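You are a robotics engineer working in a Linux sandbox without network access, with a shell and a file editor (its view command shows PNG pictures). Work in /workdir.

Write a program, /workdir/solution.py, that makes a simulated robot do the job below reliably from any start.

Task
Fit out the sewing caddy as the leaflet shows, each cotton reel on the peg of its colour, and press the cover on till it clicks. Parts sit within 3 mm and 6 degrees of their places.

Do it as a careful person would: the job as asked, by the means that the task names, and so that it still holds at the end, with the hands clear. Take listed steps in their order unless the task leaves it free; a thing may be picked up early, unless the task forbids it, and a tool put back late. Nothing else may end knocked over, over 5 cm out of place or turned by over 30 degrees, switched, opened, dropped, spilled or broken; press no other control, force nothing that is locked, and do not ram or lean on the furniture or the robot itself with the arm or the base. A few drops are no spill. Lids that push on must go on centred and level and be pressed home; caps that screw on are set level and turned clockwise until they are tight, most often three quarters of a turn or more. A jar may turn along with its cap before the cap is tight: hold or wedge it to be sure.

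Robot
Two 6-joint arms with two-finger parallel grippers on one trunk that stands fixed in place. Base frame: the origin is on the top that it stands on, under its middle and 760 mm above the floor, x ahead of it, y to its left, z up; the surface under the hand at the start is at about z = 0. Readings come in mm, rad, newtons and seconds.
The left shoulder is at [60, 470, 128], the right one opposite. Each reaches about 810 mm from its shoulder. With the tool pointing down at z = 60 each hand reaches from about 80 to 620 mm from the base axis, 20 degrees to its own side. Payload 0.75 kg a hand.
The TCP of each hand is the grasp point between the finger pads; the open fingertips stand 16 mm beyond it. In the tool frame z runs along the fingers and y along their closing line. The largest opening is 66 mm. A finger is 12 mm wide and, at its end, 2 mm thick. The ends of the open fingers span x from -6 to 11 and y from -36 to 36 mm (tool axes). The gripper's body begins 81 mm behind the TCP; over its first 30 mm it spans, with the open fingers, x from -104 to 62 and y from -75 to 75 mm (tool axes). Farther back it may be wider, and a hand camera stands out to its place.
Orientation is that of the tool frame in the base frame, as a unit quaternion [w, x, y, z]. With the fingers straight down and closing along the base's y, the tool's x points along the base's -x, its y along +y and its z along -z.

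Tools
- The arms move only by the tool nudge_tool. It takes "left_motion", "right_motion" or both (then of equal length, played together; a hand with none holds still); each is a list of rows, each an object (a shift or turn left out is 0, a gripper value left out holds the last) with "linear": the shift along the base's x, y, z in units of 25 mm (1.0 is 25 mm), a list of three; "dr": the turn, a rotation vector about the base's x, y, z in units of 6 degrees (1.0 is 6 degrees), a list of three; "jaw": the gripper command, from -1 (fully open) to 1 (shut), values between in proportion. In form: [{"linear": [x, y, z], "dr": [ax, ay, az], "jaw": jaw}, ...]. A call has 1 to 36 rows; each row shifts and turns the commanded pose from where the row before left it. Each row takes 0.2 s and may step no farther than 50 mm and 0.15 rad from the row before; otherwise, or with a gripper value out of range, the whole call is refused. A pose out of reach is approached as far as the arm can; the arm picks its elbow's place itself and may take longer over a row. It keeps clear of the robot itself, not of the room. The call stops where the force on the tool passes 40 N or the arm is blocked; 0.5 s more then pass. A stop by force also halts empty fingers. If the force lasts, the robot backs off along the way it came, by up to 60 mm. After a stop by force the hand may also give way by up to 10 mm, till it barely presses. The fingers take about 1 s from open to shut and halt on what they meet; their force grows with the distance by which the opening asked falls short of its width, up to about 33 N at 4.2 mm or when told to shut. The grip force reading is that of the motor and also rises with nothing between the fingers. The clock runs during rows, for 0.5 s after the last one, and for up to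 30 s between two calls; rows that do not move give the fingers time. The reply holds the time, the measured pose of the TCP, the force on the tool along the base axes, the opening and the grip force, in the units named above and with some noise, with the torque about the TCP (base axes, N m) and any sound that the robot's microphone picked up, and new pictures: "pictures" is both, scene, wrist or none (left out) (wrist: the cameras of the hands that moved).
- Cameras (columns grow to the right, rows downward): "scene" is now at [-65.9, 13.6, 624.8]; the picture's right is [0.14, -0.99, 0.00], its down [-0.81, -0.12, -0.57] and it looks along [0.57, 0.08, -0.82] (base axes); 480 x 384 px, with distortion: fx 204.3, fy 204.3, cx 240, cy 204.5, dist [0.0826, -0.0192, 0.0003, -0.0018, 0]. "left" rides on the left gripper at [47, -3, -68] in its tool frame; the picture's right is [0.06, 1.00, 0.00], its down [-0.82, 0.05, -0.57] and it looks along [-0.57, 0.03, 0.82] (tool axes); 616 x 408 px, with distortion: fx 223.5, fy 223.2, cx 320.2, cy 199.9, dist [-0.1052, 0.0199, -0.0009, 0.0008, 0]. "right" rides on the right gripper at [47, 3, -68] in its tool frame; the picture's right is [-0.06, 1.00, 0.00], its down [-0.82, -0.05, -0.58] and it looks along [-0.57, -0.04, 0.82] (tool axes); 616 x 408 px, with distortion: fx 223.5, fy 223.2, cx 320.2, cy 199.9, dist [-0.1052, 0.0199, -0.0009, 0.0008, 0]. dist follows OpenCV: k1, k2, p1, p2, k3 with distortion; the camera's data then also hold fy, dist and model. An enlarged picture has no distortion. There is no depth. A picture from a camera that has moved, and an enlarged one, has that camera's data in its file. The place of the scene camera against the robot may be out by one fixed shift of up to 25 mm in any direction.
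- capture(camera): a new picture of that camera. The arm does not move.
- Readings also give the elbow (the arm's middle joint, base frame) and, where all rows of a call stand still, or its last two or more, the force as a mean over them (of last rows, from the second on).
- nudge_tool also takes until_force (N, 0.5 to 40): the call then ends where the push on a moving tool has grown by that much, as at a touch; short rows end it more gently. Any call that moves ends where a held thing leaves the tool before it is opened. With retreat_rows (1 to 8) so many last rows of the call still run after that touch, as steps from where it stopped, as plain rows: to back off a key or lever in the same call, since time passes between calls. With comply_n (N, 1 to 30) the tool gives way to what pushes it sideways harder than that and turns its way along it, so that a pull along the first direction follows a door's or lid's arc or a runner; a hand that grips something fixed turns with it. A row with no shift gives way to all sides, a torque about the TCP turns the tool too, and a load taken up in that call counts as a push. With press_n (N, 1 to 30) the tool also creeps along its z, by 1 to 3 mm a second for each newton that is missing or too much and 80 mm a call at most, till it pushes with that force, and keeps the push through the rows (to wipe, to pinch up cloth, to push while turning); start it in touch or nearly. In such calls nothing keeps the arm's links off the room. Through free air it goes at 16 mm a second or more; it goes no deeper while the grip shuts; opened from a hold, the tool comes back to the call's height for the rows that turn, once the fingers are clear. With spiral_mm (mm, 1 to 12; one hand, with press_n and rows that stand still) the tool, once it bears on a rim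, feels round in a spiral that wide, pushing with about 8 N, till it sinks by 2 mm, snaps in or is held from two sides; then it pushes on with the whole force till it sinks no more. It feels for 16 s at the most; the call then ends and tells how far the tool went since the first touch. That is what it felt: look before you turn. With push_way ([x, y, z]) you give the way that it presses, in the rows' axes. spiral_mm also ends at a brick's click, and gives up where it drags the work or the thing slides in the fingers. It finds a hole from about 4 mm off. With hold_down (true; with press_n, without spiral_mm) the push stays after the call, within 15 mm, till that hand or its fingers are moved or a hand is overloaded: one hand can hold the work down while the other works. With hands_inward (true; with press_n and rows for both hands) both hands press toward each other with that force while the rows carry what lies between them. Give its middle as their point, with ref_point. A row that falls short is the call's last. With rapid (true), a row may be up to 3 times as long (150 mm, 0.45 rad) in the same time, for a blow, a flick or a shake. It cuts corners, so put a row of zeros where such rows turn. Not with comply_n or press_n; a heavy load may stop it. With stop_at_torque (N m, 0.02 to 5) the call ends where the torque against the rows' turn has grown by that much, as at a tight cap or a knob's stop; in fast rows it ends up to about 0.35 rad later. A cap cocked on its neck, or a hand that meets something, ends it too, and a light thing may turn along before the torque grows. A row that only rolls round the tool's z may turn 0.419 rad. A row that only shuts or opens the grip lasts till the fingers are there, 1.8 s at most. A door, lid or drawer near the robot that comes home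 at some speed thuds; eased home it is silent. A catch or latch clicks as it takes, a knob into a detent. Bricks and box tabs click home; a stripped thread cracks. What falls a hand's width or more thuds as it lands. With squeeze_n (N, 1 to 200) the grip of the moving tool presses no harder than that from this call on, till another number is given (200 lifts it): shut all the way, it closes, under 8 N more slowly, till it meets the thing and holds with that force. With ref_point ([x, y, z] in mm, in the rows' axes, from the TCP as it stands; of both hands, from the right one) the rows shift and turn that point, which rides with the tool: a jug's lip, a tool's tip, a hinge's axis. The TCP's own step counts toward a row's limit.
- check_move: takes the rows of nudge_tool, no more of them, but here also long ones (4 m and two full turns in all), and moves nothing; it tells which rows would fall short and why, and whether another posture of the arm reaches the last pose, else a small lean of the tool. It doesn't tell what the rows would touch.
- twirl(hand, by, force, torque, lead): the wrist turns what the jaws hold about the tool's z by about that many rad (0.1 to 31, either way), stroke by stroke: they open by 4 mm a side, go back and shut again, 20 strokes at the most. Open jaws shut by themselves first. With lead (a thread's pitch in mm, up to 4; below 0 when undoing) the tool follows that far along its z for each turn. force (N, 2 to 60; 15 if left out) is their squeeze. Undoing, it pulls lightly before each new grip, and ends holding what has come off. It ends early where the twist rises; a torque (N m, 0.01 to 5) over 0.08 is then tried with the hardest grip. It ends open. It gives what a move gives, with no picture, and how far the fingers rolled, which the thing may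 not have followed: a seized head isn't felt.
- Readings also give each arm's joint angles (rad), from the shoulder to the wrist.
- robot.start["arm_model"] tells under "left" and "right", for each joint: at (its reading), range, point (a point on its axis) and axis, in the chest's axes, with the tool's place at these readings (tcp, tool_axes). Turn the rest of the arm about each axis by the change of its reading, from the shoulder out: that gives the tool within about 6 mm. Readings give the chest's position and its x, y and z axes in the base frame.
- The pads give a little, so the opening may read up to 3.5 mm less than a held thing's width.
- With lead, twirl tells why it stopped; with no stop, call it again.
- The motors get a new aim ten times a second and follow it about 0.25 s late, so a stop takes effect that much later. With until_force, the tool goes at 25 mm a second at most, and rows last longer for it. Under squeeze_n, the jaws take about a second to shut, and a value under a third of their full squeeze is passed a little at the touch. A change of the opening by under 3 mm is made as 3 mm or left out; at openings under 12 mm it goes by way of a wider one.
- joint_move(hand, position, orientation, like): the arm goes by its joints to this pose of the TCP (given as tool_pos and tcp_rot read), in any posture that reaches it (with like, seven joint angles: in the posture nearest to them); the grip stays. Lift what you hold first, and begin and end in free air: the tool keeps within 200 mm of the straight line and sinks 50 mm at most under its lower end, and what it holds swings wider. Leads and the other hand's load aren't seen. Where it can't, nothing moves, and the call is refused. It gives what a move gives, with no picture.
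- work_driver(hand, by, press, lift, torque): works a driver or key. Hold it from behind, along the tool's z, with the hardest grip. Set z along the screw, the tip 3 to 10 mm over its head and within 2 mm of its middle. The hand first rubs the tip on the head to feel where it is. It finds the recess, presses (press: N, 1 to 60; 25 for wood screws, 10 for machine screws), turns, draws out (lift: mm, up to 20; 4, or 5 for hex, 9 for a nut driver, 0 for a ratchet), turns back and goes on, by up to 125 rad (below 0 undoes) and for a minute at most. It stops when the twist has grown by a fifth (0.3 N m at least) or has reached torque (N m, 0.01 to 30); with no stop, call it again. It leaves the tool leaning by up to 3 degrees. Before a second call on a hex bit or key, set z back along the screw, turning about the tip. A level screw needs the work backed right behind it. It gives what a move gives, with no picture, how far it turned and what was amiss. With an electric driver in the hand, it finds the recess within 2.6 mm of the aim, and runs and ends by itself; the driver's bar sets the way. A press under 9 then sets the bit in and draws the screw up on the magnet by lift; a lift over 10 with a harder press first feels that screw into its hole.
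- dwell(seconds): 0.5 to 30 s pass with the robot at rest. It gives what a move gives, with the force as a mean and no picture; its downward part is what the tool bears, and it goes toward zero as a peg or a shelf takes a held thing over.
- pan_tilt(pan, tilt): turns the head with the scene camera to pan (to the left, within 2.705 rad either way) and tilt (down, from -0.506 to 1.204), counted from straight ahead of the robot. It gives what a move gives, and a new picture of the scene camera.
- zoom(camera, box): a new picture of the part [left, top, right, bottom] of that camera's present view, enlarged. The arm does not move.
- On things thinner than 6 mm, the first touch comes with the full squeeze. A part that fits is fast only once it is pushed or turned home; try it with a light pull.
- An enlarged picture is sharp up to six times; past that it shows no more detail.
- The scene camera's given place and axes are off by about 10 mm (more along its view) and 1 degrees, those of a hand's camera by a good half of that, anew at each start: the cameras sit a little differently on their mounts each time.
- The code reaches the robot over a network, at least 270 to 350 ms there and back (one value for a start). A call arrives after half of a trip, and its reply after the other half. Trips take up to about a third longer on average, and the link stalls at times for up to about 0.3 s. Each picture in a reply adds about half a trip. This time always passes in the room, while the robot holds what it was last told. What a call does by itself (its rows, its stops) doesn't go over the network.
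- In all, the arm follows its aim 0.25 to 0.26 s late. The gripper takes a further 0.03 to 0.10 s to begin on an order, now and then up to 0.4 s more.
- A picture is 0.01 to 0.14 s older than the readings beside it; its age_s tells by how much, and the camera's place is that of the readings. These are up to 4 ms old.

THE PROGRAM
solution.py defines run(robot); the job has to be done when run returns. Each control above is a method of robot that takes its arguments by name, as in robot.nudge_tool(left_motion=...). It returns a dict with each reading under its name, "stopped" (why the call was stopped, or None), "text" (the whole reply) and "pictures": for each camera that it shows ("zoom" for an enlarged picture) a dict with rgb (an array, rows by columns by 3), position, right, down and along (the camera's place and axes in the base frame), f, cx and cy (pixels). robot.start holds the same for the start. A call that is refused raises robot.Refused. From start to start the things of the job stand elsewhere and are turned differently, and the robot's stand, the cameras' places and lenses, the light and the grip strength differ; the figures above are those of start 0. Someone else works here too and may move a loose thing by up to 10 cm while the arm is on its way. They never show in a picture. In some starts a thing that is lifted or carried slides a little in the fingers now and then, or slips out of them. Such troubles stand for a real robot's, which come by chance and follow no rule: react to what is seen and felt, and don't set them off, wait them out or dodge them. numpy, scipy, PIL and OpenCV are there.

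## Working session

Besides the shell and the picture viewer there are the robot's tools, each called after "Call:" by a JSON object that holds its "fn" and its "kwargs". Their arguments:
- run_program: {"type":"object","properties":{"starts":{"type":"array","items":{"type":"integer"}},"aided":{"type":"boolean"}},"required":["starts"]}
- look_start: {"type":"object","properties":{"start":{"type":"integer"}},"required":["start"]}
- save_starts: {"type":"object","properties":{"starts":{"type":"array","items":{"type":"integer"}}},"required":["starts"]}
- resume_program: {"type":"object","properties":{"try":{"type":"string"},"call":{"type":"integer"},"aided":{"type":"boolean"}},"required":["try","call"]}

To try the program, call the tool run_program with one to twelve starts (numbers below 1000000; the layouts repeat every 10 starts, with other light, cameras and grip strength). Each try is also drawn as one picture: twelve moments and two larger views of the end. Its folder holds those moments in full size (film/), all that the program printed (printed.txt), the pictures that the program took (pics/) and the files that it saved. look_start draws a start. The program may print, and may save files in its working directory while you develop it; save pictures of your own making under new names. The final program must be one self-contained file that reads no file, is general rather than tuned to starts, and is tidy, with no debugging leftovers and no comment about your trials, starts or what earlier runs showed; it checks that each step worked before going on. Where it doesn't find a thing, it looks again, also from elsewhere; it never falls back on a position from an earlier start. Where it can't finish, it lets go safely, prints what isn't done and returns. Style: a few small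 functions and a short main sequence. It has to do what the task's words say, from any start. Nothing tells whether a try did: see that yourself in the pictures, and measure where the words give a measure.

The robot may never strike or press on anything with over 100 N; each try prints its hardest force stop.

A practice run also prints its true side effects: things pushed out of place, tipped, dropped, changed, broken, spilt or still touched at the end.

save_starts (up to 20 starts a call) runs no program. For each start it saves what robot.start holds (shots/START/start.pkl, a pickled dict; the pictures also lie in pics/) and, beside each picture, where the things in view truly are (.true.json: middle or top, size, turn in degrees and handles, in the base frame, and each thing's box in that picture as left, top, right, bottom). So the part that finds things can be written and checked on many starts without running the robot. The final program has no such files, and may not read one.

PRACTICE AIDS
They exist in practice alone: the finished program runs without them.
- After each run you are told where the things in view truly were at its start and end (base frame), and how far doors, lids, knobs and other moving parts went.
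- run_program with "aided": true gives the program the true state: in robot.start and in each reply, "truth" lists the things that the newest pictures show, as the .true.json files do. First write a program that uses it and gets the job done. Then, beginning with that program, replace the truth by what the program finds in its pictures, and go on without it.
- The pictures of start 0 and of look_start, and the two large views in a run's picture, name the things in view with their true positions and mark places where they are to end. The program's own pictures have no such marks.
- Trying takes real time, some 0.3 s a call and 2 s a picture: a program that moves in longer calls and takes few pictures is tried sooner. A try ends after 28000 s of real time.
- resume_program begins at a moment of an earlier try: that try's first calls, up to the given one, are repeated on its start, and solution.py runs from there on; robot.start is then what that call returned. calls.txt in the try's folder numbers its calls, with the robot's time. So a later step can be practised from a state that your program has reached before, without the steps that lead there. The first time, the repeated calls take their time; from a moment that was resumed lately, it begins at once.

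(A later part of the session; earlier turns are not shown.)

```bash
cd /workdir; cat src/00_head.py src/10_shape.py src/20_things.py
```

```text
"""Fit out the sewing caddy as its leaflet shows and press the cover on.

Every thing is known by its shape and colours, and is placed in the pictures by fitting the
edges of that shape. The caddy is the common reference: the scene camera and both arms are
calibrated on it, and a held part is steered home by looking at part and caddy together.
Units are mm, rad and N. Poses are 4 x 4 matrices in the caddy's frame: its origin lies on
the desk under the middle of the tray, and its x runs from the wells to the reels.
"""
import contextlib
import itertools
from collections import namedtuple

import cv2
import numpy as np
from scipy.spatial.transform import Rotation

X, Y, Z = np.eye(3)
DEG = np.pi / 180


# ---------------------------------------------------------------- poses

def pose(place=(0, 0, 0), turn=(0, 0, 0)):
    """The pose with this origin and this rotation vector."""
    T = np.eye(4)
    T[:3, :3], T[:3, 3] = cv2.Rodrigues(np.array(turn, float))[0], place
    return T


def poses(places, turns):
    """An array of poses from their origins and a Rotation that holds as many turns."""
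    T = np.tile(np.eye(4), (len(turns), 1, 1))
    T[:, :3, :3], T[:, :3, 3] = turns.as_matrix(), places
    return T


def aim(place, heading, lean):
    """The tool pose whose fingers point down, but for a lean toward the heading."""
    return pose(place, heading * Z) @ pose(turn=(np.pi - lean) * Y)


def inverse(T):
    return np.linalg.inv(T)


def apply(T, points):
    return np.asarray(points, float) @ T[:3, :3].T + T[:3, 3]


def unit(v):
    return v / (np.linalg.norm(v, axis=-1, keepdims=True) + 1e-12)


def moved(T, step):
    """T shifted by step[:3] and turned about its own origin by step[3:], both in fixed axes."""
    out = pose(turn=step[3:]) @ T
    out[:3, 3] = T[:3, 3] + step[:3]
    return out


def raised(T, height):
    return pose(height * Z) @ T


def gap(A, B):
    """The step that moves pose A to pose B."""
    turn = Rotation.from_matrix(B[:3, :3] @ A[:3, :3].T).as_rotvec()
    return np.r_[B[:3, 3] - A[:3, 3], turn]


def spread(*sigmas):
    """Covariance of a pose from three spreads in mm and three in degrees."""
    return np.diag((np.array(sigmas, float) * [1, 1, 1, DEG, DEG, DEG]) ** 2)


# ---------------------------------------------------------------- shapes

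# Hue, hue tolerance, least and most saturation. Where two faces meet, the earlier colour
# names the edge. 'light' is brighter than what lies beside it and 'dark' darker; 'grey' and
# 'any' take whatever edge there is; 'none' only hides what lies behind it.
COLOURS = {
    'red': (1, 9, .56, 2), 'orange': (24, 7, .64, 2), 'yellow': (51, 6, .62, 2),
    'green': (131, 18, .38, 2), 'blue': (223, 8, .52, 2), 'purple': (269, 14, .4, 2),
    'pink': (337, 11, .26, .58), 'rose': (0, 10, .16, .66), 'brass': (45, 6, .48, .86),
    'gold': (39, 8, .5, .9), 'brown': (24, 6.5, .36, .78), 'wood': (33, 8, .28, .58),
    'sky': (195, 25, .17, .55), 'tray': (207, 11, .45, 2), 'dark': (0, 999, -1, 2),
    'white': (0, 999, -1, .24), 'light': (0, 999, -1, .24), 'grey': (0, 999, -1, .27),
    'steel': (0, 999, -1, .42), 'any': (0, 999, -1, 2), 'none': (0, -999, -1, 2)}
NAMES = list(COLOURS)
RANGES = np.array(list(COLOURS.values()), np.float32)
DARK, WHITE, LIGHT, GREY, STEEL, ANY, NONE = range(len(NAMES) - 7, len(NAMES))


def loft(rings, colours):
    """Coloured quads between closed rings that run anticlockwise, listed from the top down."""
    rings = np.array(rings, float)
    ahead = np.roll(rings, -1, axis=1)
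    quads = np.stack([rings[:-1], rings[1:], ahead[1:], ahead[:-1]], axis=2)
    return [(q, NAMES.index(c)) for band, c in zip(quads, colours.split()) for q in band]


def lathe(profile, colours, at=(0, 0), sides=24):
    """A round body from its (radius, height) profile."""
    a = np.arange(sides) * 2 * np.pi / sides
    ring = np.c_[np.cos(a), np.sin(a), 0 * a] * (1 + 2.5 / sides ** 2)
    return loft([ring * r + [*at, z] for r, z in profile], colours)


def oblong(half_x, half_y, corner, z, at=(0, 0)):
    """A ring in the form of a rectangle with round corners."""
    points = []
    for k, (sx, sy) in enumerate(((1, 1), (-1, 1), (-1, -1), (1, -1))):
        a = (k + np.linspace(0, 1, 4)) * np.pi / 2
        middle = np.array([sx * (half_x - corner), sy * (half_y - corner)])
        arc = middle + corner * np.c_[np.cos(a), np.sin(a)]
        side = -2 * middle * ((1, 0), (0, 1))[k % 2]
        points += [*arc, *(arc[-1] + side * t for t in np.arange(1, 6) / 6)]
    return np.c_[np.array(points) + at, np.full(len(points), z)]


def block(half_x, half_y, corner, low, high, colours, at=(0, 0)):
    """A closed block; the colours are those of its top, sides and bottom."""
    return loft([oblong(s * half_x, s * half_y, s * corner, z, at)
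                 for s, z in ((0, high), (1, high), (1, low), (0, low))], colours)


class Shape:
    """A coloured surface, with sample points along its edges and spots on its faces."""

    def __init__(self, faces, spacing=3.0, origin=(0, 0, 0)):
        self.quads = np.array([q for q, _ in faces]) - origin
        self.colour = np.array([c for _, c in faces] + [NONE])
        self.centre = self.quads.mean(axis=1)
        cross = np.cross(self.quads[:, 2] - self.quads[:, 0], self.quads[:, 3] - self.quads[:, 1])
        self.normal = unit(cross)
        corners = [[tuple(p) for p in q] for q in self.quads.round(3).tolist()]
        owner = {(a, b): i for i, q in enumerate(corners)
                 for a, b in zip(q, q[1:] + q[:1]) if a != b}
        rows = []
        for (a, b), i in owner.items():
            j = owner.get((b, a), -1)
            a, b = np.array(a), np.array(b)
            if self.colour[i] == NONE:
                continue
            convex = j < 0 or (self.centre[j] - a) @ self.normal[i] < -1e-3
            if convex or self.colour[i] < self.colour[j] or self.normal[i] @ self.normal[j] < .8:
                n = int(np.linalg.norm(b - a) / spacing) + 1
                rows += [(*(a + (b - a) * (k + .5) / n), *unit(b - a), i, j, convex)
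                         for k in range(n)]
        rows = np.array(rows).reshape(-1, 9)
        self.point, self.tangent = rows[:, :3], rows[:, 3:6]
        self.face, self.other, self.convex = rows[:, 6:].astype(int).T
        area = np.linalg.norm(cross, axis=1) * (self.colour[:-1] < ANY)
        random = np.random.default_rng(0)
        self.spot_face = random.choice(len(area), 600, p=area / area.sum())
        u, v = random.random((2, 600, 1))
        a, b, c, d = self.quads[self.spot_face].transpose(1, 0, 2)
        self.spot = (a + u * (b - a)) * (1 - v) + (d + u * (c - d)) * v

    def facing(self, eye):
        return ((eye - self.centre) * self.normal).sum(axis=1) > 0

    def edges(self, eye, creases=False):
        """Points, tangents and colours of the outlines, borders and creases seen from eye."""
        front = np.r_[self.facing(eye), False]
        mine, others = self.colour[self.face], self.colour[self.other]
        sharp = (self.normal[self.face] * self.normal[self.other]).sum(axis=1) < .8
        crease = creases & sharp & (mine == others) & (self.face < self.other) & front[self.other]
        border = np.where(front[self.other], mine < others, self.convex > 0)
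        seen = front[self.face] & (crease | border)
        return self.point[seen], self.tangent[seen], np.where(crease, ANY, mine)[seen]


# ---------------------------------------------------------------- the things of the job

RAINBOW = ('red', 'orange', 'yellow', 'green', 'blue', 'purple')
PEGS = {c: (4.1, 100 - 40 * i) for i, c in enumerate(RAINBOW)}
WELLS = {'red': (-50, 85), 'pink': (-50, 0), 'yellow': (-50, -85)}
CUPS = {'brown': (0, 17), 'white': (0, -17)}
POST, SPINDLE, PINS = (2, 85), (2, -85), ((59.6, 80), (59.6, -40))


def tray_faces():
    """The tray about its middle, with heights counted from the desk."""
    walls = ((0, 0, 0, 13), (87.5, 127.5, 5.5, 13), (87.5, 127.5, 5.5, 34), (90.1, 130, 8, 34),
             (90.1, 130, 8, 20.8), (93.8, 134, 11.4, 20.8), (93.8, 134, 11.4, 11.3))
    faces = loft([oblong(*wall) for wall in walls], 'tray ' * 6)
    for colour, at in WELLS.items():
        faces += lathe([(0, 19), (22.9, 19), (23.8, 19), (23.8, 23.7), (26.4, 23.7), (26.4, 13)],
                       f'{colour} none none any none', at, 32)
    for colour, at in CUPS.items():
        faces += lathe([(0, 13), (8.1, 13), (8.1, 28.8), (11.2, 28.8), (11.2, 13)],
                       f'none none {colour} {colour}', at)
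    for at, tip, radius, top, pad in ((POST, 3.5, 5.5, 33, 11), (SPINDLE, 1.2, 2.5, 59, 9)):
        profile = [(0, top), (tip, top), (radius, top - 2.6), (radius, 18.9), (pad, 18.9)]
        faces += lathe(profile + [(pad, 13)], 'white white white any none', at)
    for at in PINS:
        faces += lathe([(0, 21.1), (1.3, 21.1), (2.55, 18.6), (2.55, 13)], 'white ' * 3, at, 12)
    return faces


def rack_faces():
    faces = block(22.85, 117.8, 3.8, 0, 7.9, 'light light none')
    for colour, (x, y) in PEGS.items():
        faces += lathe([(0, 35.5), (1.6, 35.5), (3, 33), (3, 7.9)], f'{colour} ' * 3, (x, y), 16)
        faces += lathe([(0, 8), (5.45, 8)], colour, (-15.3, y), 16)
    for _, y in PINS:
        faces += lathe([(0, 8), (3.6, 8)], 'dark', (0, y), 12)
    return faces


def divider_faces(half):
    along = np.linspace(20, half - 3, half // 25)
    side = [*((y, 0) for y in along), (half, 3), (half, 22),
            *((y, 22) for y in along[::-1]), (15, 35)]
    outline = np.array(side + [(-y, z) for y, z in side[::-1]])
    core = np.c_[outline[:, 0] * .9, np.full(len(outline), 11)]
    rings = ((1.5, core), (1.5, outline), (-1.5, outline), (-1.5, core))
    return loft([np.insert(ring, 0, x, axis=1) for x, ring in rings], 'grey ' * 3)


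def cover_faces():
    shoulder = [(8.6 * (1 - np.sin(a)), 51.9 + 8.6 * np.cos(a)) for a in np.arange(4) * 30 * DEG]
    rings = [oblong(94 - inset, 133.2 - inset, 11 - inset, z) for inset, z in shoulder + [(0, 0)]]
    faces = loft([oblong(0, 0, 0, 60.5), *rings], 'any ' * 5)
    faces += block(6.8, 49.6, 2, 75, 81.9, 'tray ' * 3)
    for side in (1, -1):
        faces += block(24.7, 1, .4, 0, 23.1, 'tray ' * 3, (0, 135.3 * side))
        faces += block(6.8, 5.6, 2, 60.5, 75, 'none tray none', (0, 44 * side))
    return faces


def reel_faces(colour):
    half = [(0, 34), (3.5, 34), (3.5, 40), (4.95, 40), (11.25, 40), (12.5, 40), (12.5, 37.55),
            (12.1, 37.55)]
    colours = f'none none white {colour} white white none'.split()
    return lathe(half + [(r, 40 - z) for r, z in half[::-1]],
                 ' '.join([*colours, colour, *colours[::-1]]))


def disc_faces(colour, top, colours):
    body = [(21.5, 16.1), (23, 14.5), (23, 1), (22, 0), (0, 0)]
    return lathe(top + body, colours + f' {colour}' * 5, sides=32)


def cushion_faces():
    dome = [(21.1 * np.sin(a) ** .87, 14.3 + 17.4 * np.cos(a) ** .87)
            for a in np.linspace(0, 1.57, 7)]
    return lathe(dome + [(23, 13.6), (23, 1), (22, 0), (0, 0)], 'pink ' * 6 + 'wood ' * 4, sides=32)


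WHEEL_FACES = disc_faces('red', [(0, 16.3), (4, 16.3), (20, 16.3)], 'red rose')
TAPE_FACES = disc_faces('yellow', [(0, 17.1), (7, 17.1), (7, 16.1)], 'white white')
CHALK_FACES = lathe([(0, 58), (2, 58), (7.5, 44), (7.5, 2.8), (5.5, 0), (0, 0)],
                    'sky sky white white white')
CASE_FACES = lathe([(0, 56), (5.8, 56), (7.5, 54), (7.5, 30.1), (7.5, 25.9), (7.5, 2), (5.8, 0),
                    (0, 0)], 'brown brown brown gold brown brown brown')
THIMBLE_FACES = lathe([(0, 22), (6.02, 22), (7.82, 18.85), (9, 3.5), (9.6, 2), (9.1, 0), (0, 0)],
                      'brass brass brass brass brass any')
BOBBIN_FACES = lathe([(0, 12), (3, 12), (10.3, 12), (10.3, 10.9), (9.4, 10.9), (9.4, 1.1),
                      (10.3, 1.1), (10.3, 0), (3, 0), (0, 0)],
                     'dark steel steel none grey none steel steel dark')


class Kind:
    """A kind of part. Its origin is its middle; heights are given from its foot.

    It is gripped at the point grip, where it is width wide. It is sought by its mark (a colour,
    with the radius and height at which that shows) and has to match with a merit of least.
    It fits in so many turns about its axis, and tipped by any of the tips (degrees).
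    """

    def __init__(self, name, faces, width, grip, mark, turns=24, foot=0, tips=(0,), least=.08):
        corners = np.array([quad for quad, _ in faces]).reshape(-1, 3)
        self.half = abs(corners).max(axis=0) * [1, 1, .5]
        self.name, self.width, self.foot, self.round = name, width, foot, turns > 2
        self.shape = Shape(faces, 2.5 if self.round else 4, self.half[2] * Z)
        self.heading, self.least = np.pi / 2 * (turns == 2), least if self.round else .4
        self.outline = len(self.shape.edges(np.array([400., 0, 400]))[0])
        self.grip = np.array(grip) - self.half[2] * Z
        self.mark = (NAMES.index(mark[0]), mark[1], (mark[2] - self.half[2]) * Z)
        self.turns = np.array([pose(turn=2 * np.pi * k / turns * Z) for k in range(turns)])
        self.ends = [pose(turn=tip * DEG * Y) for tip in tips]

    def seat(self, at, foot, turn=0):
        return pose((*at, foot + self.half[2]), turn * Z)

    def depth(self, T):
        """How far its lowest point lies under its middle in pose T."""
        return -(self.shape.quads @ T[2, :3]).min()


TRAY = Shape(tray_faces(), 5)
RACK = Kind('reel rack', rack_faces(), 46, (4.1, 0, 22), ('light', 23, 7.9), turns=1, foot=17.4)
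REELS = {c: Kind(f'{c} reel', reel_faces(c), 25, (0, 0, 26), (c, 12, 20), tips=(0, 180))
         for c in RAINBOW}
SHORT = Kind('short divider', divider_faces(57), 3, (0, 0, 27), ('grey', 1.5, 22), turns=2,
             foot=9.4, tips=(0, 6, -6))
LONG = Kind('long divider', divider_faces(126), 3, (0, 0, 27), ('grey', 1.5, 22), turns=2, foot=9.4)
WHEEL = Kind('needle wheel', WHEEL_FACES, 46, (0, 0, 11), ('rose', 18, 16))
CUSHION = Kind('pin cushion', cushion_faces(), 46, (0, 0, 11), ('pink', 18, 22))
TAPE = Kind('tape measure', TAPE_FACES, 46, (0, 0, 11), ('yellow', 20, 10))
CHALK = Kind('chalk pencil', CHALK_FACES, 15, (0, 0, 37), ('sky', 5, 49), least=.14)
CASE = Kind('needle case', CASE_FACES, 15, (0, 0, 38), ('brown', 8, 28), tips=(0, 180), least=.15)
THIMBLE = Kind('thimble', THIMBLE_FACES, 17, (0, 0, 11), ('brass', 8, 11))
BOBBIN = Kind('bobbin', BOBBIN_FACES, 20, (0, 0, 7), ('grey', 9, 6), tips=(0, 180), least=.24)
COVER = Kind('cover', cover_faces(), 13.6, (0, 0, 75), ('tray', 6.8, 81.9), turns=2, foot=9.4)

# A step of the leaflet: the part, where it belongs, and how far it goes into or onto its holder.
Step = namedtuple('Step', 'kind seat depth')
RACK_SEAT = RACK.seat((59.6, 0), 13)
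LEAFLET = [
    Step(RACK, RACK_SEAT, 8.1),
    *(Step(REELS[c], REELS[c].seat((59.6 + x, y), 21), 27.6) for c, (x, y) in PEGS.items()),
    *(Step(SHORT, SHORT.seat((-31, y), 13, np.pi / 2), 21) for y in (42.5, -42.5)),
    Step(LONG, LONG.seat((30.6, 0), 13), 21),
    *(Step(kind, kind.seat(WELLS[c], 19), 4.7) for kind, c in zip((WHEEL, CUSHION, TAPE), WELLS)),
    Step(CHALK, CHALK.seat(CUPS['white'], 13), 15.8),
    Step(CASE, CASE.seat(CUPS['brown'], 13), 15.8),
    Step(THIMBLE, THIMBLE.seat(POST, 19), 14),
    *(Step(BOBBIN, BOBBIN.seat(SPINDLE, foot), 59 - foot) for foot in (19, 31, 43)),
    Step(COVER, COVER.seat((0, 0), 23), 11)]
```

```bash
cd /workdir; cat src/40_arm.py src/50_setup.py src/55_plan.py
```

```text
# ---------------------------------------------------------------- the arms

JOINTS = [0, 1, 3, 4, 5, 6]
UPPER_ARM, FOREARM, HAND = np.array([59.55, 0, 300]), 300, 199.75
REACH = 597   # of the wrist; a straighter elbow locks the arm
SAG = np.array([0, 39, 34, 100, 75, 0]) * 1e-6      # rad by which a joint gives, per mm of lever
GIVE = np.array([4, 4, 4, 15, 15, 15]) * 1e-6       # the same for each N that the tool pushes with
FRICTION = np.array([4.5, 10.3, 8, .6, .5, 3]) * 1e-3 # rad by which a joint trails its command
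LEARNING = np.array([0, .3, .3, .5, .5, 0])         # share of a joint's miss that is made up for
WIDEST, EMPTY = 66, .9   # the opening of the open fingers, and the most that empty shut ones read

# Sections of a finger from its tip back: z, then x from and to, then y beyond half the opening.
FINGER = ((15.6, -1.4, 8.5, 0, 2), (-10, -10.7, 13.7, 2.6, 13.2), (-25, -16.2, 16.7, 4.1, 19.8),
          (-50, -25.3, 21.8, 6.7, 30.7))


def jaw(opening):
    return max(1 - 2 * float(opening) / WIDEST, -1)


def row(step):
    return {'linear': (step[:3] / 25).tolist(), 'dr': (step[3:] / (6 * DEG)).tolist()}


def fingers(opening):
    faces = []
    for side in (1, -1):
        rings = [[(x, side * (opening / 2 + y), z)
                  for x, y in ((x0, y0), (x1, y0), (x1, y1), (x0, y1))[::side]]
                 for z, x0, x1, y0, y1 in FINGER]
        faces += loft(rings, 'dark none none')
    return Shape(faces, 1.5)


def camera_of(picture):
    axes = np.array([picture['right'], picture['down'], picture['along']]).T
    return pose(picture['position'], Rotation.from_matrix(axes).as_rotvec())


def box_round(wide, points, least=60):
    """The box of a wide view that holds the points, as far as they are in view."""
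    pixels = np.clip(wide.project(points), 0, wide.size)
    low, high = pixels.min(axis=0), pixels.max(axis=0)
    half = wide.size / 2 * min(max(*((high - low) / wide.size), least / wide.size[1]), 1)
    middle = np.clip((low + high) / 2, half, wide.size - half)
    return [int(v) for v in np.r_[middle - half, middle + half]]


def enlarge(robot, head, points):
    picture = robot.zoom(camera='scene', box=box_round(head, points))['pictures']['zoom']
    return Shot(picture, head.camera, head.gains)


def mosaic(robot, head, points):
    """A sharp picture of all the points in the head's view, pieced together from enlarged ones."""
    pixels, tile = np.clip(head.project(points), 0, head.size), head.size // 6
    low, high = pixels.min(axis=0), pixels.max(axis=0)
    low, high = np.minimum(low, head.size - tile), np.maximum(high - tile, 0)
    counts = np.ceil(abs(high - low) / (.85 * tile)).astype(int) + 1
    boxes = [[int(v) for v in np.r_[corner, corner + tile]]
             for corner in itertools.product(*map(np.linspace, low, high, counts))]
    pictures = [robot.zoom(camera='scene', box=box)['pictures']['zoom'] for box in boxes]
    f = min(5.5 * head.f[0], 1200)
    scales = np.array([[f / p['f']] for p in pictures])
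    corners = -scales * [(p['cx'], p['cy']) for p in pictures]
    origin = corners.min(axis=0)
    size = tuple(((corners + scales * head.size).max(axis=0) - origin).astype(int))
    ramps = [np.minimum(np.arange(1, n + 1), np.arange(n, 0, -1)) for n in head.size[::-1]]
    weight, total = np.float32(np.minimum.outer(*ramps))[..., None], 1e-6
    for picture, scale, corner in zip(pictures, scales, corners):
        warp = np.c_[scale * np.eye(2), corner - origin + (scale - 1) / 2]
        total = total + cv2.warpAffine(np.dstack([picture['rgb'] * weight, weight]), warp, size)
    whole = {'rgb': total[..., :3] / total[..., 3:], 'f': f, 'cx': -origin[0], 'cy': -origin[1]}
    return Shot(whole, head.camera, head.gains)


class Arm:
    """One arm, with the errors of its base, its joints and its camera's mount as far as known."""

    def __init__(self, robot, side):
        self.robot, self.side, self.base = robot, side, np.eye(4)
        model = robot.start['arm_model'][side]
        self.root = np.add(robot.start['chest position'], model['point'][1])
        self.limits = np.array(model['range'])[JOINTS]
        self.error = np.zeros(15)
        self.cov = np.diag(np.r_[20, 20, 4, np.array([2, .6, .8, 3.5, 2, 2]) * DEG,
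                                 6, 4, 12, np.full(3, .6 * DEG)] ** 2)
        self.heard = ''
        self.note(robot.start)
        self.lens = robot.start['pictures'][side]
        self.mount = inverse(self.reading) @ camera_of(self.lens)
        self.command, self.bias, self.gains = self.reading, np.zeros(6), np.ones(3)

    def chain(self, q):
        """Tool poses in the robot's own frame for rows of joint angles."""
        q = np.atleast_2d(q)
        upper = Rotation.from_euler('ZY', np.c_[-q[:, 0], q[:, 1]])
        fore = upper * Rotation.from_rotvec(q[:, 2:3] * Y)
        tool = fore * Rotation.from_euler('ZYZ', q[:, 3:] * [-1, 1, -1])
        return poses(self.root + upper.apply(UPPER_ARM) + fore.apply(FOREARM * Z)
                     + tool.apply(HAND * Z), tool)

    def unchain(self, T, reach=605):
        """The joint angles for tool poses in the robot's own frame, with the wrist in reach."""
        T = np.reshape(T, (-1, 4, 4))
        x, y, z = (T[:, :3, 3] - HAND * T[:, :3, 2] - self.root).T
        upper, far = np.linalg.norm(UPPER_ARM), np.minimum(np.sqrt(x * x + y * y + z * z), reach)
        heading, slope = np.arctan2(y, x), np.arctan2(np.hypot(x, y), z)
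        up, down = (np.arccos(np.clip((a * a + far * far - b * b) / (2 * a * far), -1, 1))
                    for a, b in ((upper, FOREARM), (FOREARM, upper)))
        shoulder = slope - up - np.arctan2(UPPER_ARM[0], UPPER_ARM[2])
        fore = Rotation.from_euler('ZY', np.c_[heading, slope + down])
        wrist = (fore.inv() * Rotation.from_matrix(T[:, :3, :3])).as_euler('ZYZ')
        return np.c_[-heading, shoulder, slope + down - shoulder, wrist * [-1, 1, -1]]

    def joints(self, goals):
        own = inverse(pose(self.error[:3]) @ self.base) @ goals
        return self.unchain(own, REACH) - self.error[3:9]

    def tools(self, path):
        return pose(self.error[:3]) @ self.base @ self.chain(path + self.error[3:9])

    def frames(self, error):
        """Where the tool and its camera are, given these errors."""
        tool = pose(error[:3]) @ self.base @ self.chain(self.q + error[3:9])[0]
        return tool, tool @ moved(self.mount, error[9:])

    @property
    def tool(self):
        return self.frames(self.error)[0]

    @property
    def shoulder(self):
        return apply(self.base, self.root) + self.error[:3]

    def reach(self, tools):
        return np.linalg.norm(tools[:, :3, 3] - HAND * tools[:, :3, 2] - self.shoulder, axis=1)

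    def bearing(self, point):
        return np.arctan2(*(point - self.shoulder)[1::-1])

    def note(self, reply):
        w, *xyz = reply[f'{self.side}_tcp_rot']
        turn = Rotation.from_quat([*xyz, w]).as_rotvec()
        self.reading = pose(reply[f'{self.side}_tool_pos'], turn)
        self.q = self.unchain(self.reading)[0]
        self.opening, self.reply = reply[f'{self.side}_gripper_width'], reply
        self.heard += reply.get('heard', '')

    def send(self, rows, **options):
        self.note(self.robot.nudge_tool(**{f'{self.side}_motion': rows}, **options))
        return self.reply['stopped']

    def levers(self, q, along=0):
        """By how many mm a point on the tool's z rises for each rad of each joint."""
        def height(angles):
            return (self.chain(angles) @ [0, 0, along, 1])[:, 2]
        return np.stack([height(q + d) - height(q) for d in 1e-3 * np.eye(6)], axis=1) * 1e3

    def sagging(self, q):
        """The commands at which the joints rest at angles q."""
        return q + SAG * self.levers(q, -110) + self.bias

    def anchor(self, q):
        """Goes to these joint angles by the robot's own way; the commanded pose is then known."""
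        command = self.chain(self.sagging(q[None]))[0]
        x, y, z, w = Rotation.from_matrix(command[:3, :3]).as_quat().tolist()
        posture = {} if q is self.q else {'like': self.robot.start[f'{self.side}_joint angles']}
        with contextlib.suppress(self.robot.Refused):
            self.note(self.robot.joint_move(hand=self.side, position=command[:3, 3].tolist(),
                                            orientation=[w, x, y, z], **posture))
            self.command = command

    def route(self, goals, pace):
        """Joint angles row by row: along straight lines, or by the joints in a wide turn."""
        here, path, t = self.tool, [self.q], np.linspace(0, 1, 41)[:, None]
        for goal in goals:
            step = gap(here, goal)
            if np.linalg.norm(step[3:]) < .2:
                fine = self.joints(np.array([moved(here, step * k) for k in t]))
            else:
                T = self.chain(path[-1] + t * (self.joints(goal) - path[-1]))
                T[:, 2, 3] = np.maximum(T[:, 2, 3], np.linspace(T[0, 2, 3], T[-1, 2, 3], len(T)))
                fine = self.unchain(T, REACH)
            fine = np.clip(fine, self.limits[:, 0] + .1, self.limits[:, 1] - .1)
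            T = self.chain(fine)
            shifts = np.linalg.norm(np.diff(T[:, :3, 3], axis=0), axis=1)
            turns = np.linalg.norm(np.diff(T[:, :3, :3], axis=0), axis=(1, 2)) / np.sqrt(2)
            cost = np.r_[0, np.cumsum(np.maximum(shifts / pace, turns / .11) + 1e-6)]
            marks = np.linspace(0, cost[-1], int(cost[-1]) + 2)[1:]
            path += list(np.transpose([np.interp(marks, cost, angles) for angles in fine.T]))
            here = goal

    def follow(self, path, opening=None, free=True, **options):
        """Follows rows of joint angles, leading each by its sag and friction; tells of a stop."""
        leads = [np.zeros(6)]
        for step in np.diff(path, axis=0):
            leads.append(np.clip(leads[-1] + step / .001, -1, 1))
        leads = np.array(leads[1:] + [leads[-1]] * 2 + [leads[-1] * [0, 0, 0, 1, 1, 1]])
        rows = []
        for T in self.chain(self.sagging(np.r_[path[1:], [path[-1]] * 3]) + leads * FRICTION):
            step, self.command = gap(self.command, T), T
            parts = int(max(np.linalg.norm(step[:3]) / 49, np.linalg.norm(step[3:]) / .149)) + 1
            rows += [row(step / parts)] * parts
        if opening is not None:
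            rows[0] = {**rows[0], 'jaw': jaw(opening)}
        for start in range(0, len(rows), 36):
            if self.send(rows[start:start + 36], **options):
                self.command = self.chain(self.sagging(self.q[None]))[0]
                return self.reply['stopped']
        if free and abs(path[-1] - self.q).max() > .12:
            return 'the arm fell short'
        if free:
            self.bias = np.clip(self.bias + (path[-1] - self.q) * LEARNING, -.03, .03)
        return None

    def refuses(self, goal):
        """Whether the robot would stop short of this pose, as it does near its own body."""
        step = gap(self.command, self.chain(self.sagging(self.joints(goal)))[0])
        reply = self.robot.check_move(**{f'{self.side}_motion': [row(step)]})
        return f'{self.side} hand would fall short' in reply

    def go(self, *goals, pace=32, **options):
        return self.follow(self.route(goals, pace), **options)

    def ease(self, goal, point, **options):
        """Brings a point of the tool a short way to the goal, and the tool to its heading.

        This is done by the wrist, which has little friction; the shoulder helps with the height.
        """
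        def miss(angles):
            T = self.tools(angles)[0]
            return np.r_[apply(goal, point) - apply(T, point), 100 * gap(T, goal)[5]]

        q = self.q.copy()
        sinks = abs(miss(q)[2]) > 1.5
        joints, rows = [1, 3, 4, 5][1 - sinks:], [2, 0, 1, 3][1 - sinks:]
        for _ in range(2):
            J = np.array([miss(q) - miss(q + d) for d in 1e-4 * np.eye(6)[joints]]).T[rows] * 1e4
            q[joints] += np.linalg.solve(J.T @ J + 100 * np.eye(len(rows)), J.T @ miss(q)[rows])
        return self.follow(np.linspace(self.q, q, 2 + sinks), **options)

    def settle(self, goal, point, within, span=0):
        """Brings a point of the tool, and a span each side of it, to the goal; tells if near."""
        for attempt in range(9):
            miss = apply(goal, point) - apply(self.tool, point)
            across = np.hypot(np.linalg.norm(miss[:2]), span * gap(self.tool, goal)[5] / 2)
            near = np.linalg.norm(miss) < 3.5
            if across < within and abs(miss[2]) < 1.5 or attempt == 8 or attempt > 2 and not near:
                return near
            if attempt < 2 and not near:
                self.go(goal, pace=8)
            else:
                self.ease(goal, point)

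    def sink(self, depth):
        """Lowers the tool a short way by the shoulder alone, as other joints would run ahead of it."""
        step = np.eye(6)[1] * -depth / self.levers(self.q[None])[0, 1]
        self.follow(np.linspace(self.q, self.q + step, 3), free=False)

    def press(self, force):
        """Pushes straight down with about this force, and eases off again."""
        q = self.q
        self.follow(np.linspace(q, q - GIVE * self.levers(q[None])[0] * force, 7), free=False)
        self.follow(np.array([self.q, self.q]), free=False)

    def grip(self, opening, **options):
        self.send([{'jaw': jaw(opening)}], **options)

    def view(self, picture, things=()):
        """A picture of the hand's camera, in which the fingers and these things may hide others."""
        tool, camera = self.frames(self.error)
        shot = Shot(picture, camera, self.gains)
        shot.blockers = [(fingers(self.opening), tool), *things]
        return shot

    def look(self, things=(), points=None):
        """Takes a picture, wide or enlarged on some points."""
        if points is None:
            picture = self.robot.capture(camera=self.side)['pictures'][self.side]
        else:
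            box = box_round(self.view(self.lens), points, 80)
            picture = self.robot.zoom(camera=self.side, box=box)['pictures']['zoom']
        self.q = self.unchain(camera_of(picture) @ inverse(self.mount))[0]
        return self.view(picture, things)

    def calibrate(self, shot, shape, carried=False):
        """Updates the errors from a picture of the caddy or the fingers; tells if they showed."""
        def seen(error):
            tool, camera = self.frames(error)
            return shot.camera @ inverse(camera) @ (tool if carried else np.eye(4))

        def slope(error):
            return np.array([gap(seen(error), seen(error + d)) for d in 1e-4 * np.eye(15)]).T * 1e4

        if not carried:
            self.cov[:3, :3] += .3 ** 2 * np.eye(3)
        J, error = slope(self.error), self.error
        cov = J @ self.cov @ J.T + spread(.6, .6, .6, .15, .15, .15)
        rough = np.trace(cov[:3, :3]) > 9
        found = (search if rough else fit)(*(shot if rough else [shot],), shape, seen(error), cov)
        if found.share < .4 or found.count < 40:
            return False
        noise = inverse(found.info / 3 + inverse(100 * cov)) + spread(.15, .15, .15, .07, .07, .07)
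        for _ in range(3):
            J = slope(error)
            gain = self.cov @ J.T @ inverse(J @ self.cov @ J.T + noise)
            error = self.error + gain @ (gap(seen(error), found.pose) + J @ (error - self.error))
        self.error, self.cov = error, self.cov - gain @ J @ self.cov
        return True


# ---------------------------------------------------------------- getting ready

class Unfinished(Exception):
    """A step that could not be done."""


def around(T, *half):
    """The corners of a box about a pose."""
    return apply(T, np.array(list(itertools.product((-1, 1), repeat=3))) * half)


def park(arm):
    """Takes the arm up and out to its own side, clear of the work and of the head's view."""
    heading = arm.bearing(apply(arm.base, arm.root * [1, 1.2, 1] + 300 * X))
    rest = aim(apply(pose(arm.shoulder, heading * Z), [270, 0, 170]), heading, 0)
    for attempt in range(5):
        if np.linalg.norm(gap(arm.tool, rest)) < 25:
            return
        if arm.go(raised(arm.tool, max(230 - arm.tool[2, 3], 0)), rest):
            arm.anchor(arm.joints(rest)[0] if attempt else arm.q)
    raise Unfinished(f'the {arm.side} arm is stuck')


def find_tray(robot):
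    """The head's wide view, and the tray's pose as the head sees it from the robot's frame."""
    for pan, tilt in ((.2, 1), (-.2, .9), (.6, .9)):
        picture = robot.pan_tilt(pan=pan, tilt=tilt)['pictures']['scene']
        wide = Shot(picture, camera_of(picture))
        mask = cv2.morphologyEx(np.uint8(likeness(wide.rgb, NAMES.index('tray')) > .5),
                                cv2.MORPH_OPEN, np.ones((3, 3)))
        outlines = cv2.findContours(mask, cv2.RETR_EXTERNAL, cv2.CHAIN_APPROX_SIMPLE)[0]
        for outline in sorted(outlines, key=cv2.contourArea, reverse=True)[:3]:
            corners = np.float32(wide.on_level(outline[:, 0], 25)[:, :2])
            middle, size, angle = cv2.minAreaRect(corners)
            angle = (angle + 90 * (size[0] > size[1]) + 90) % 180 - 90
            guesses = [pose((*middle, 0), (angle + turn) * DEG * Z) for turn in (0, 180)]
            shot = enlarge(robot, wide, around(guesses[0], 120, 160, 30))
            found = max((search(shot, TRAY, T, spread(8, 8, 15, 1, 1, 2)) for T in guesses),
                        key=lambda found: found.count)
            if found.share > .45:
                return wide, found.pose
    raise Unfinished('the tray was not found')


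def viewpoint(point, heading, lean, distance):
    """The tool pose whose fingers point at a point from this far."""
    return aim(point, heading, lean) @ pose(-distance * Z)


def calibrate(arm):
    """Shows the hand's camera its own fingers, and the caddy from several sides."""
    inward, bearing = -np.sign(arm.root[1]), arm.bearing(np.zeros(3))
    views = ((0, 10, 170), (50, 15, 140), (-50, 25, 150), (10, 35, 170), (-90, 0, 140), (0, 0, 200))
    fingers_seen = views_taken = 0
    for turn, lean, distance in views:
        heading = bearing + inward * turn * DEG
        arm.go(viewpoint((0, -30 * inward, 20), heading, lean * DEG, distance))
        if fingers_seen < 2:
            shot = arm.look(points=around(arm.tool, 20, 55, 20))
            shot.blockers = []
            fingers_seen += arm.calibrate(shot, fingers(arm.opening), carried=True)
        shot = arm.look()
        if arm.calibrate(shot, TRAY):
            arm.gains, views_taken = white_balance(shot), views_taken + 1
        if views_taken == 4 and fingers_seen:
            return
    raise Unfinished(f'the {arm.side} arm could not be calibrated')


def get_ready(robot, arms):
    """Parks the arms, finds the caddy and takes it as the frame; gives the head's view."""
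    for arm in arms:
        arm.anchor(arm.q)
        park(arm)
    head, tray = find_tray(robot)
    head.camera = inverse(tray) @ head.camera
    head.gains = white_balance(head)
    for arm in arms:
        arm.base = inverse(pose(tray[:3, 3] * [1, 1, 0], np.arctan2(tray[1, 0], tray[0, 0]) * Z))
        calibrate(arm)
        park(arm)
    return head


# ---------------------------------------------------------------- planning grasps

Plan = namedtuple('Plan', 'cost arm grasp start seat')
PINCH = np.array([3.5, 0, 13])   # the point of the tool that grips
CLEAR = 85                       # what is carried passes at this height
GRID = np.mgrid[-460:480, -620:640].transpose(1, 2, 0)
MARGINS = ((8, .3), (5, 1), (3, 3), (1, 6))  # mm round the hand, and the cost of lacking them
# Boxes of the hand behind its fingers: x from and to, half the width in y, z from and to.
HAND_BOXES = ((-34, 14, 80, -110, -76), (34, 66, 16, -113, -81), (-109, -54, 28, -150, -104),
              (-39, 39, 39, -230, -101), (-34, 24, 45, -80, -52))
HAND_BODY = Shape([face for x0, x1, y, z0, z1 in HAND_BOXES for face in
                   block((x1 - x0) / 2, y, 5, z0, z1, 'dark ' * 3, ((x0 + x1) / 2, 0))], 20)
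BOARD_CUPS = ((215, 245), (215, 305))   # two holders that are fixed to the board


def hand_points(opening):
    """Points on the surface of the hand."""
    z = np.r_[15.6:-10:-2.5, -10:-52:-5]
    sections = np.array(FINGER).T
    x0, x1, y0, y1 = (np.interp(-z, -sections[0], values) for values in sections[1:])
    points = [np.c_[x0 + t * (x1 - x0), side * (opening / 2 + y), z]
              for t in np.linspace(0, 1, 5) for side in (1, -1) for y in (y0, y1)]
    for x0, x1, y, z0, z1 in HAND_BOXES:
        box = np.stack(np.meshgrid(*(np.linspace(a, b, (b - a) // 11 + 2)
                                     for a, b in ((x0, x1), (-y, y), (z0, z1)))), axis=-1)
        low, high = box.min(axis=(0, 1, 2)), box.max(axis=(0, 1, 2))
        points.append(box[((box == low) | (box == high)).any(axis=-1)])
    return np.concatenate(points)


def ground(arms, shot, explained):
    """Heights of the board, the leaflet's stand, the robot, and whatever hides the desk behind."""
    x, y = GRID[..., 0], GRID[..., 1]
    heights = np.maximum(floor_under(GRID), 2.04 * (x - 254) * (y > -275) * (y < 150))
    bodies = [(at, 11, 24) for at in BOARD_CUPS] + [(arms[0].base[:2, 3], 60, 700)]
    for arm in arms:
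        bodies += [(arm.shoulder[:2], 110, 25), (arm.shoulder[:2], 100, 200)]
    for middle, radius, top in bodies:
        heights = np.maximum(heights, top * (np.linalg.norm(GRID - middle, axis=-1) < radius))
    behind = (x > 255) & (y >= 150)
    tint = shot.rgb / (shot.rgb.sum(axis=2, keepdims=True) + 1)
    cells = np.c_[GRID[behind], 0 * x[behind]]
    pixels = shot.project(cells)
    desk = np.median(tint[shot.index(pixels[shot.within(pixels) & (cells[:, 0] < 300)])], axis=0)
    bare = cv2.medianBlur(np.uint8(np.linalg.norm(tint - desk, axis=2) < .07) | explained, 9)
    hidden = True
    for z in range(0, 240, 8):
        pixels = shot.project(cells + z * Z)
        hidden &= ~shot.within(pixels) | (bare[shot.index(pixels)] == 0)
        heights[behind] += hidden * np.where(shot.within(pixels), 4, 12)
    return heights


def relief(heights, things):
    """The height map with these things on it, widened by each of the margins."""
    tops = np.zeros(heights.shape, np.float32)
    quads = np.concatenate([apply(T, shape.quads) for shape, T in things])
    for quad in quads[np.argsort(quads[..., 2].max(axis=1))]:
        corners = np.int32(8 * (quad[:, :2] - GRID[0, 0])[:, ::-1])
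        cv2.fillConvexPoly(tops, corners, quad[:, 2].max(), shift=3)
    return [cv2.dilate(np.float32(np.maximum(tops, heights)) + r / 4,
                       cv2.getStructuringElement(cv2.MORPH_ELLIPSE, (2 * r + 1,) * 2))
            for r, _ in MARGINS]


def room(body, tools, maps):
    """The least height of a body's points over each map, in each tool pose."""
    points = body @ tools[:, :3, :3].transpose(0, 2, 1) + tools[:, None, :3, 3]
    cells = np.clip(np.round(points[..., :2] - GRID[0, 0]), 0, np.array(GRID.shape[:2]) - 1)
    i, j = np.moveaxis(cells.astype(int), -1, 0)
    return np.array([(points[..., 2] - heights[i, j]).min(axis=1) for heights in maps])


def headroom(tool):
    """How far the tool has to rise for its fingers to pass over everything."""
    return np.maximum(CLEAR + 12 - tool[..., 2, 3], 35)


def backed_off(tool):
    """Tool poses drawn back along the fingers till these pass over everything."""
    out, along = tool.copy(), tool[..., :3, 2]
    out[..., :3, 3] += along * headroom(tool)[..., None] / np.minimum(along[..., 2:], -.3)
    return out


def strain(arm, tools, opening, maps, lift):
    """The cost of working in each tool pose, from reach, joints and the room for the hand."""
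    cost = np.where(abs(tools[:, 2, 1]) < .55, 10 * tools[:, 2, 1] ** 2, np.inf)
    for T in (tools, raised(tools, lift), backed_off(tools)):
        q, reach = arm.joints(T), arm.reach(T)
        able = ((q > arm.limits[:, 0] + .15) & (q < arm.limits[:, 1] - .15)).all(axis=1)
        able &= (reach < REACH) & (q[:, 4] > .3) & (abs(q[:, 3]) < 2) & (T[:, 2, 2] < -.45)
        effort = (np.maximum(reach - 540, 0) / 70) ** 2 + q ** 2 @ [0, 0, 0, .05, 0, .02]
        cost += np.where(able, effort, np.inf)
    able = np.isfinite(cost)
    rooms = room(hand_points(opening), tools[able], maps)
    penalties = np.where(rooms.T < 0, [penalty for _, penalty in MARGINS], 0).sum(axis=1)
    cost[able] += np.where(rooms[-1] > -2.5, penalties, np.inf)
    return cost


def level(kind, T):
    """The same pose of a round part, spun so that its y axis is level."""
    return T @ pose(turn=np.arctan2(T[2, 1], T[2, 0]) * Z) if kind.round and T[2, 2] < .999 else T


def plan(arms, kind, start, seat, maps, failed=()):
    """The best way to take a part from one pose to another, unlike the grips that failed."""
    starts = np.array([level(kind, start @ end) @ turn for end in kind.ends for turn in kind.turns])
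    seats, plans = level(kind, seat) @ kind.turns, []
    usual = 15 if seat[2, 2] > .5 else 75
    for lean, shallow in itertools.product(range(-60, 151, 5), (0, 2.5)):
        grasp = aim(kind.grip, kind.heading, lean * DEG) @ pose(-PINCH - shallow * Z)
        for arm in arms:
            pick, put = (strain(arm, T @ grasp, min(kind.width + spare, WIDEST), maps,
                                CLEAR + kind.half[2] - T[0, 2, 3])
                         for T, spare in ((starts, 12), (seats, 5)))
            for tool in failed:
                pick += 3 * (np.linalg.norm((starts @ grasp - tool)[:, :3, :3], axis=(1, 2)) < .5)
            cost = pick.min() + put.min() + ((lean - usual) / 35) ** 2 + shallow
            plans.append(Plan(cost, arm, grasp, starts[pick.argmin()], seats[put.argmin()]))
    return min(plans, key=first)
```

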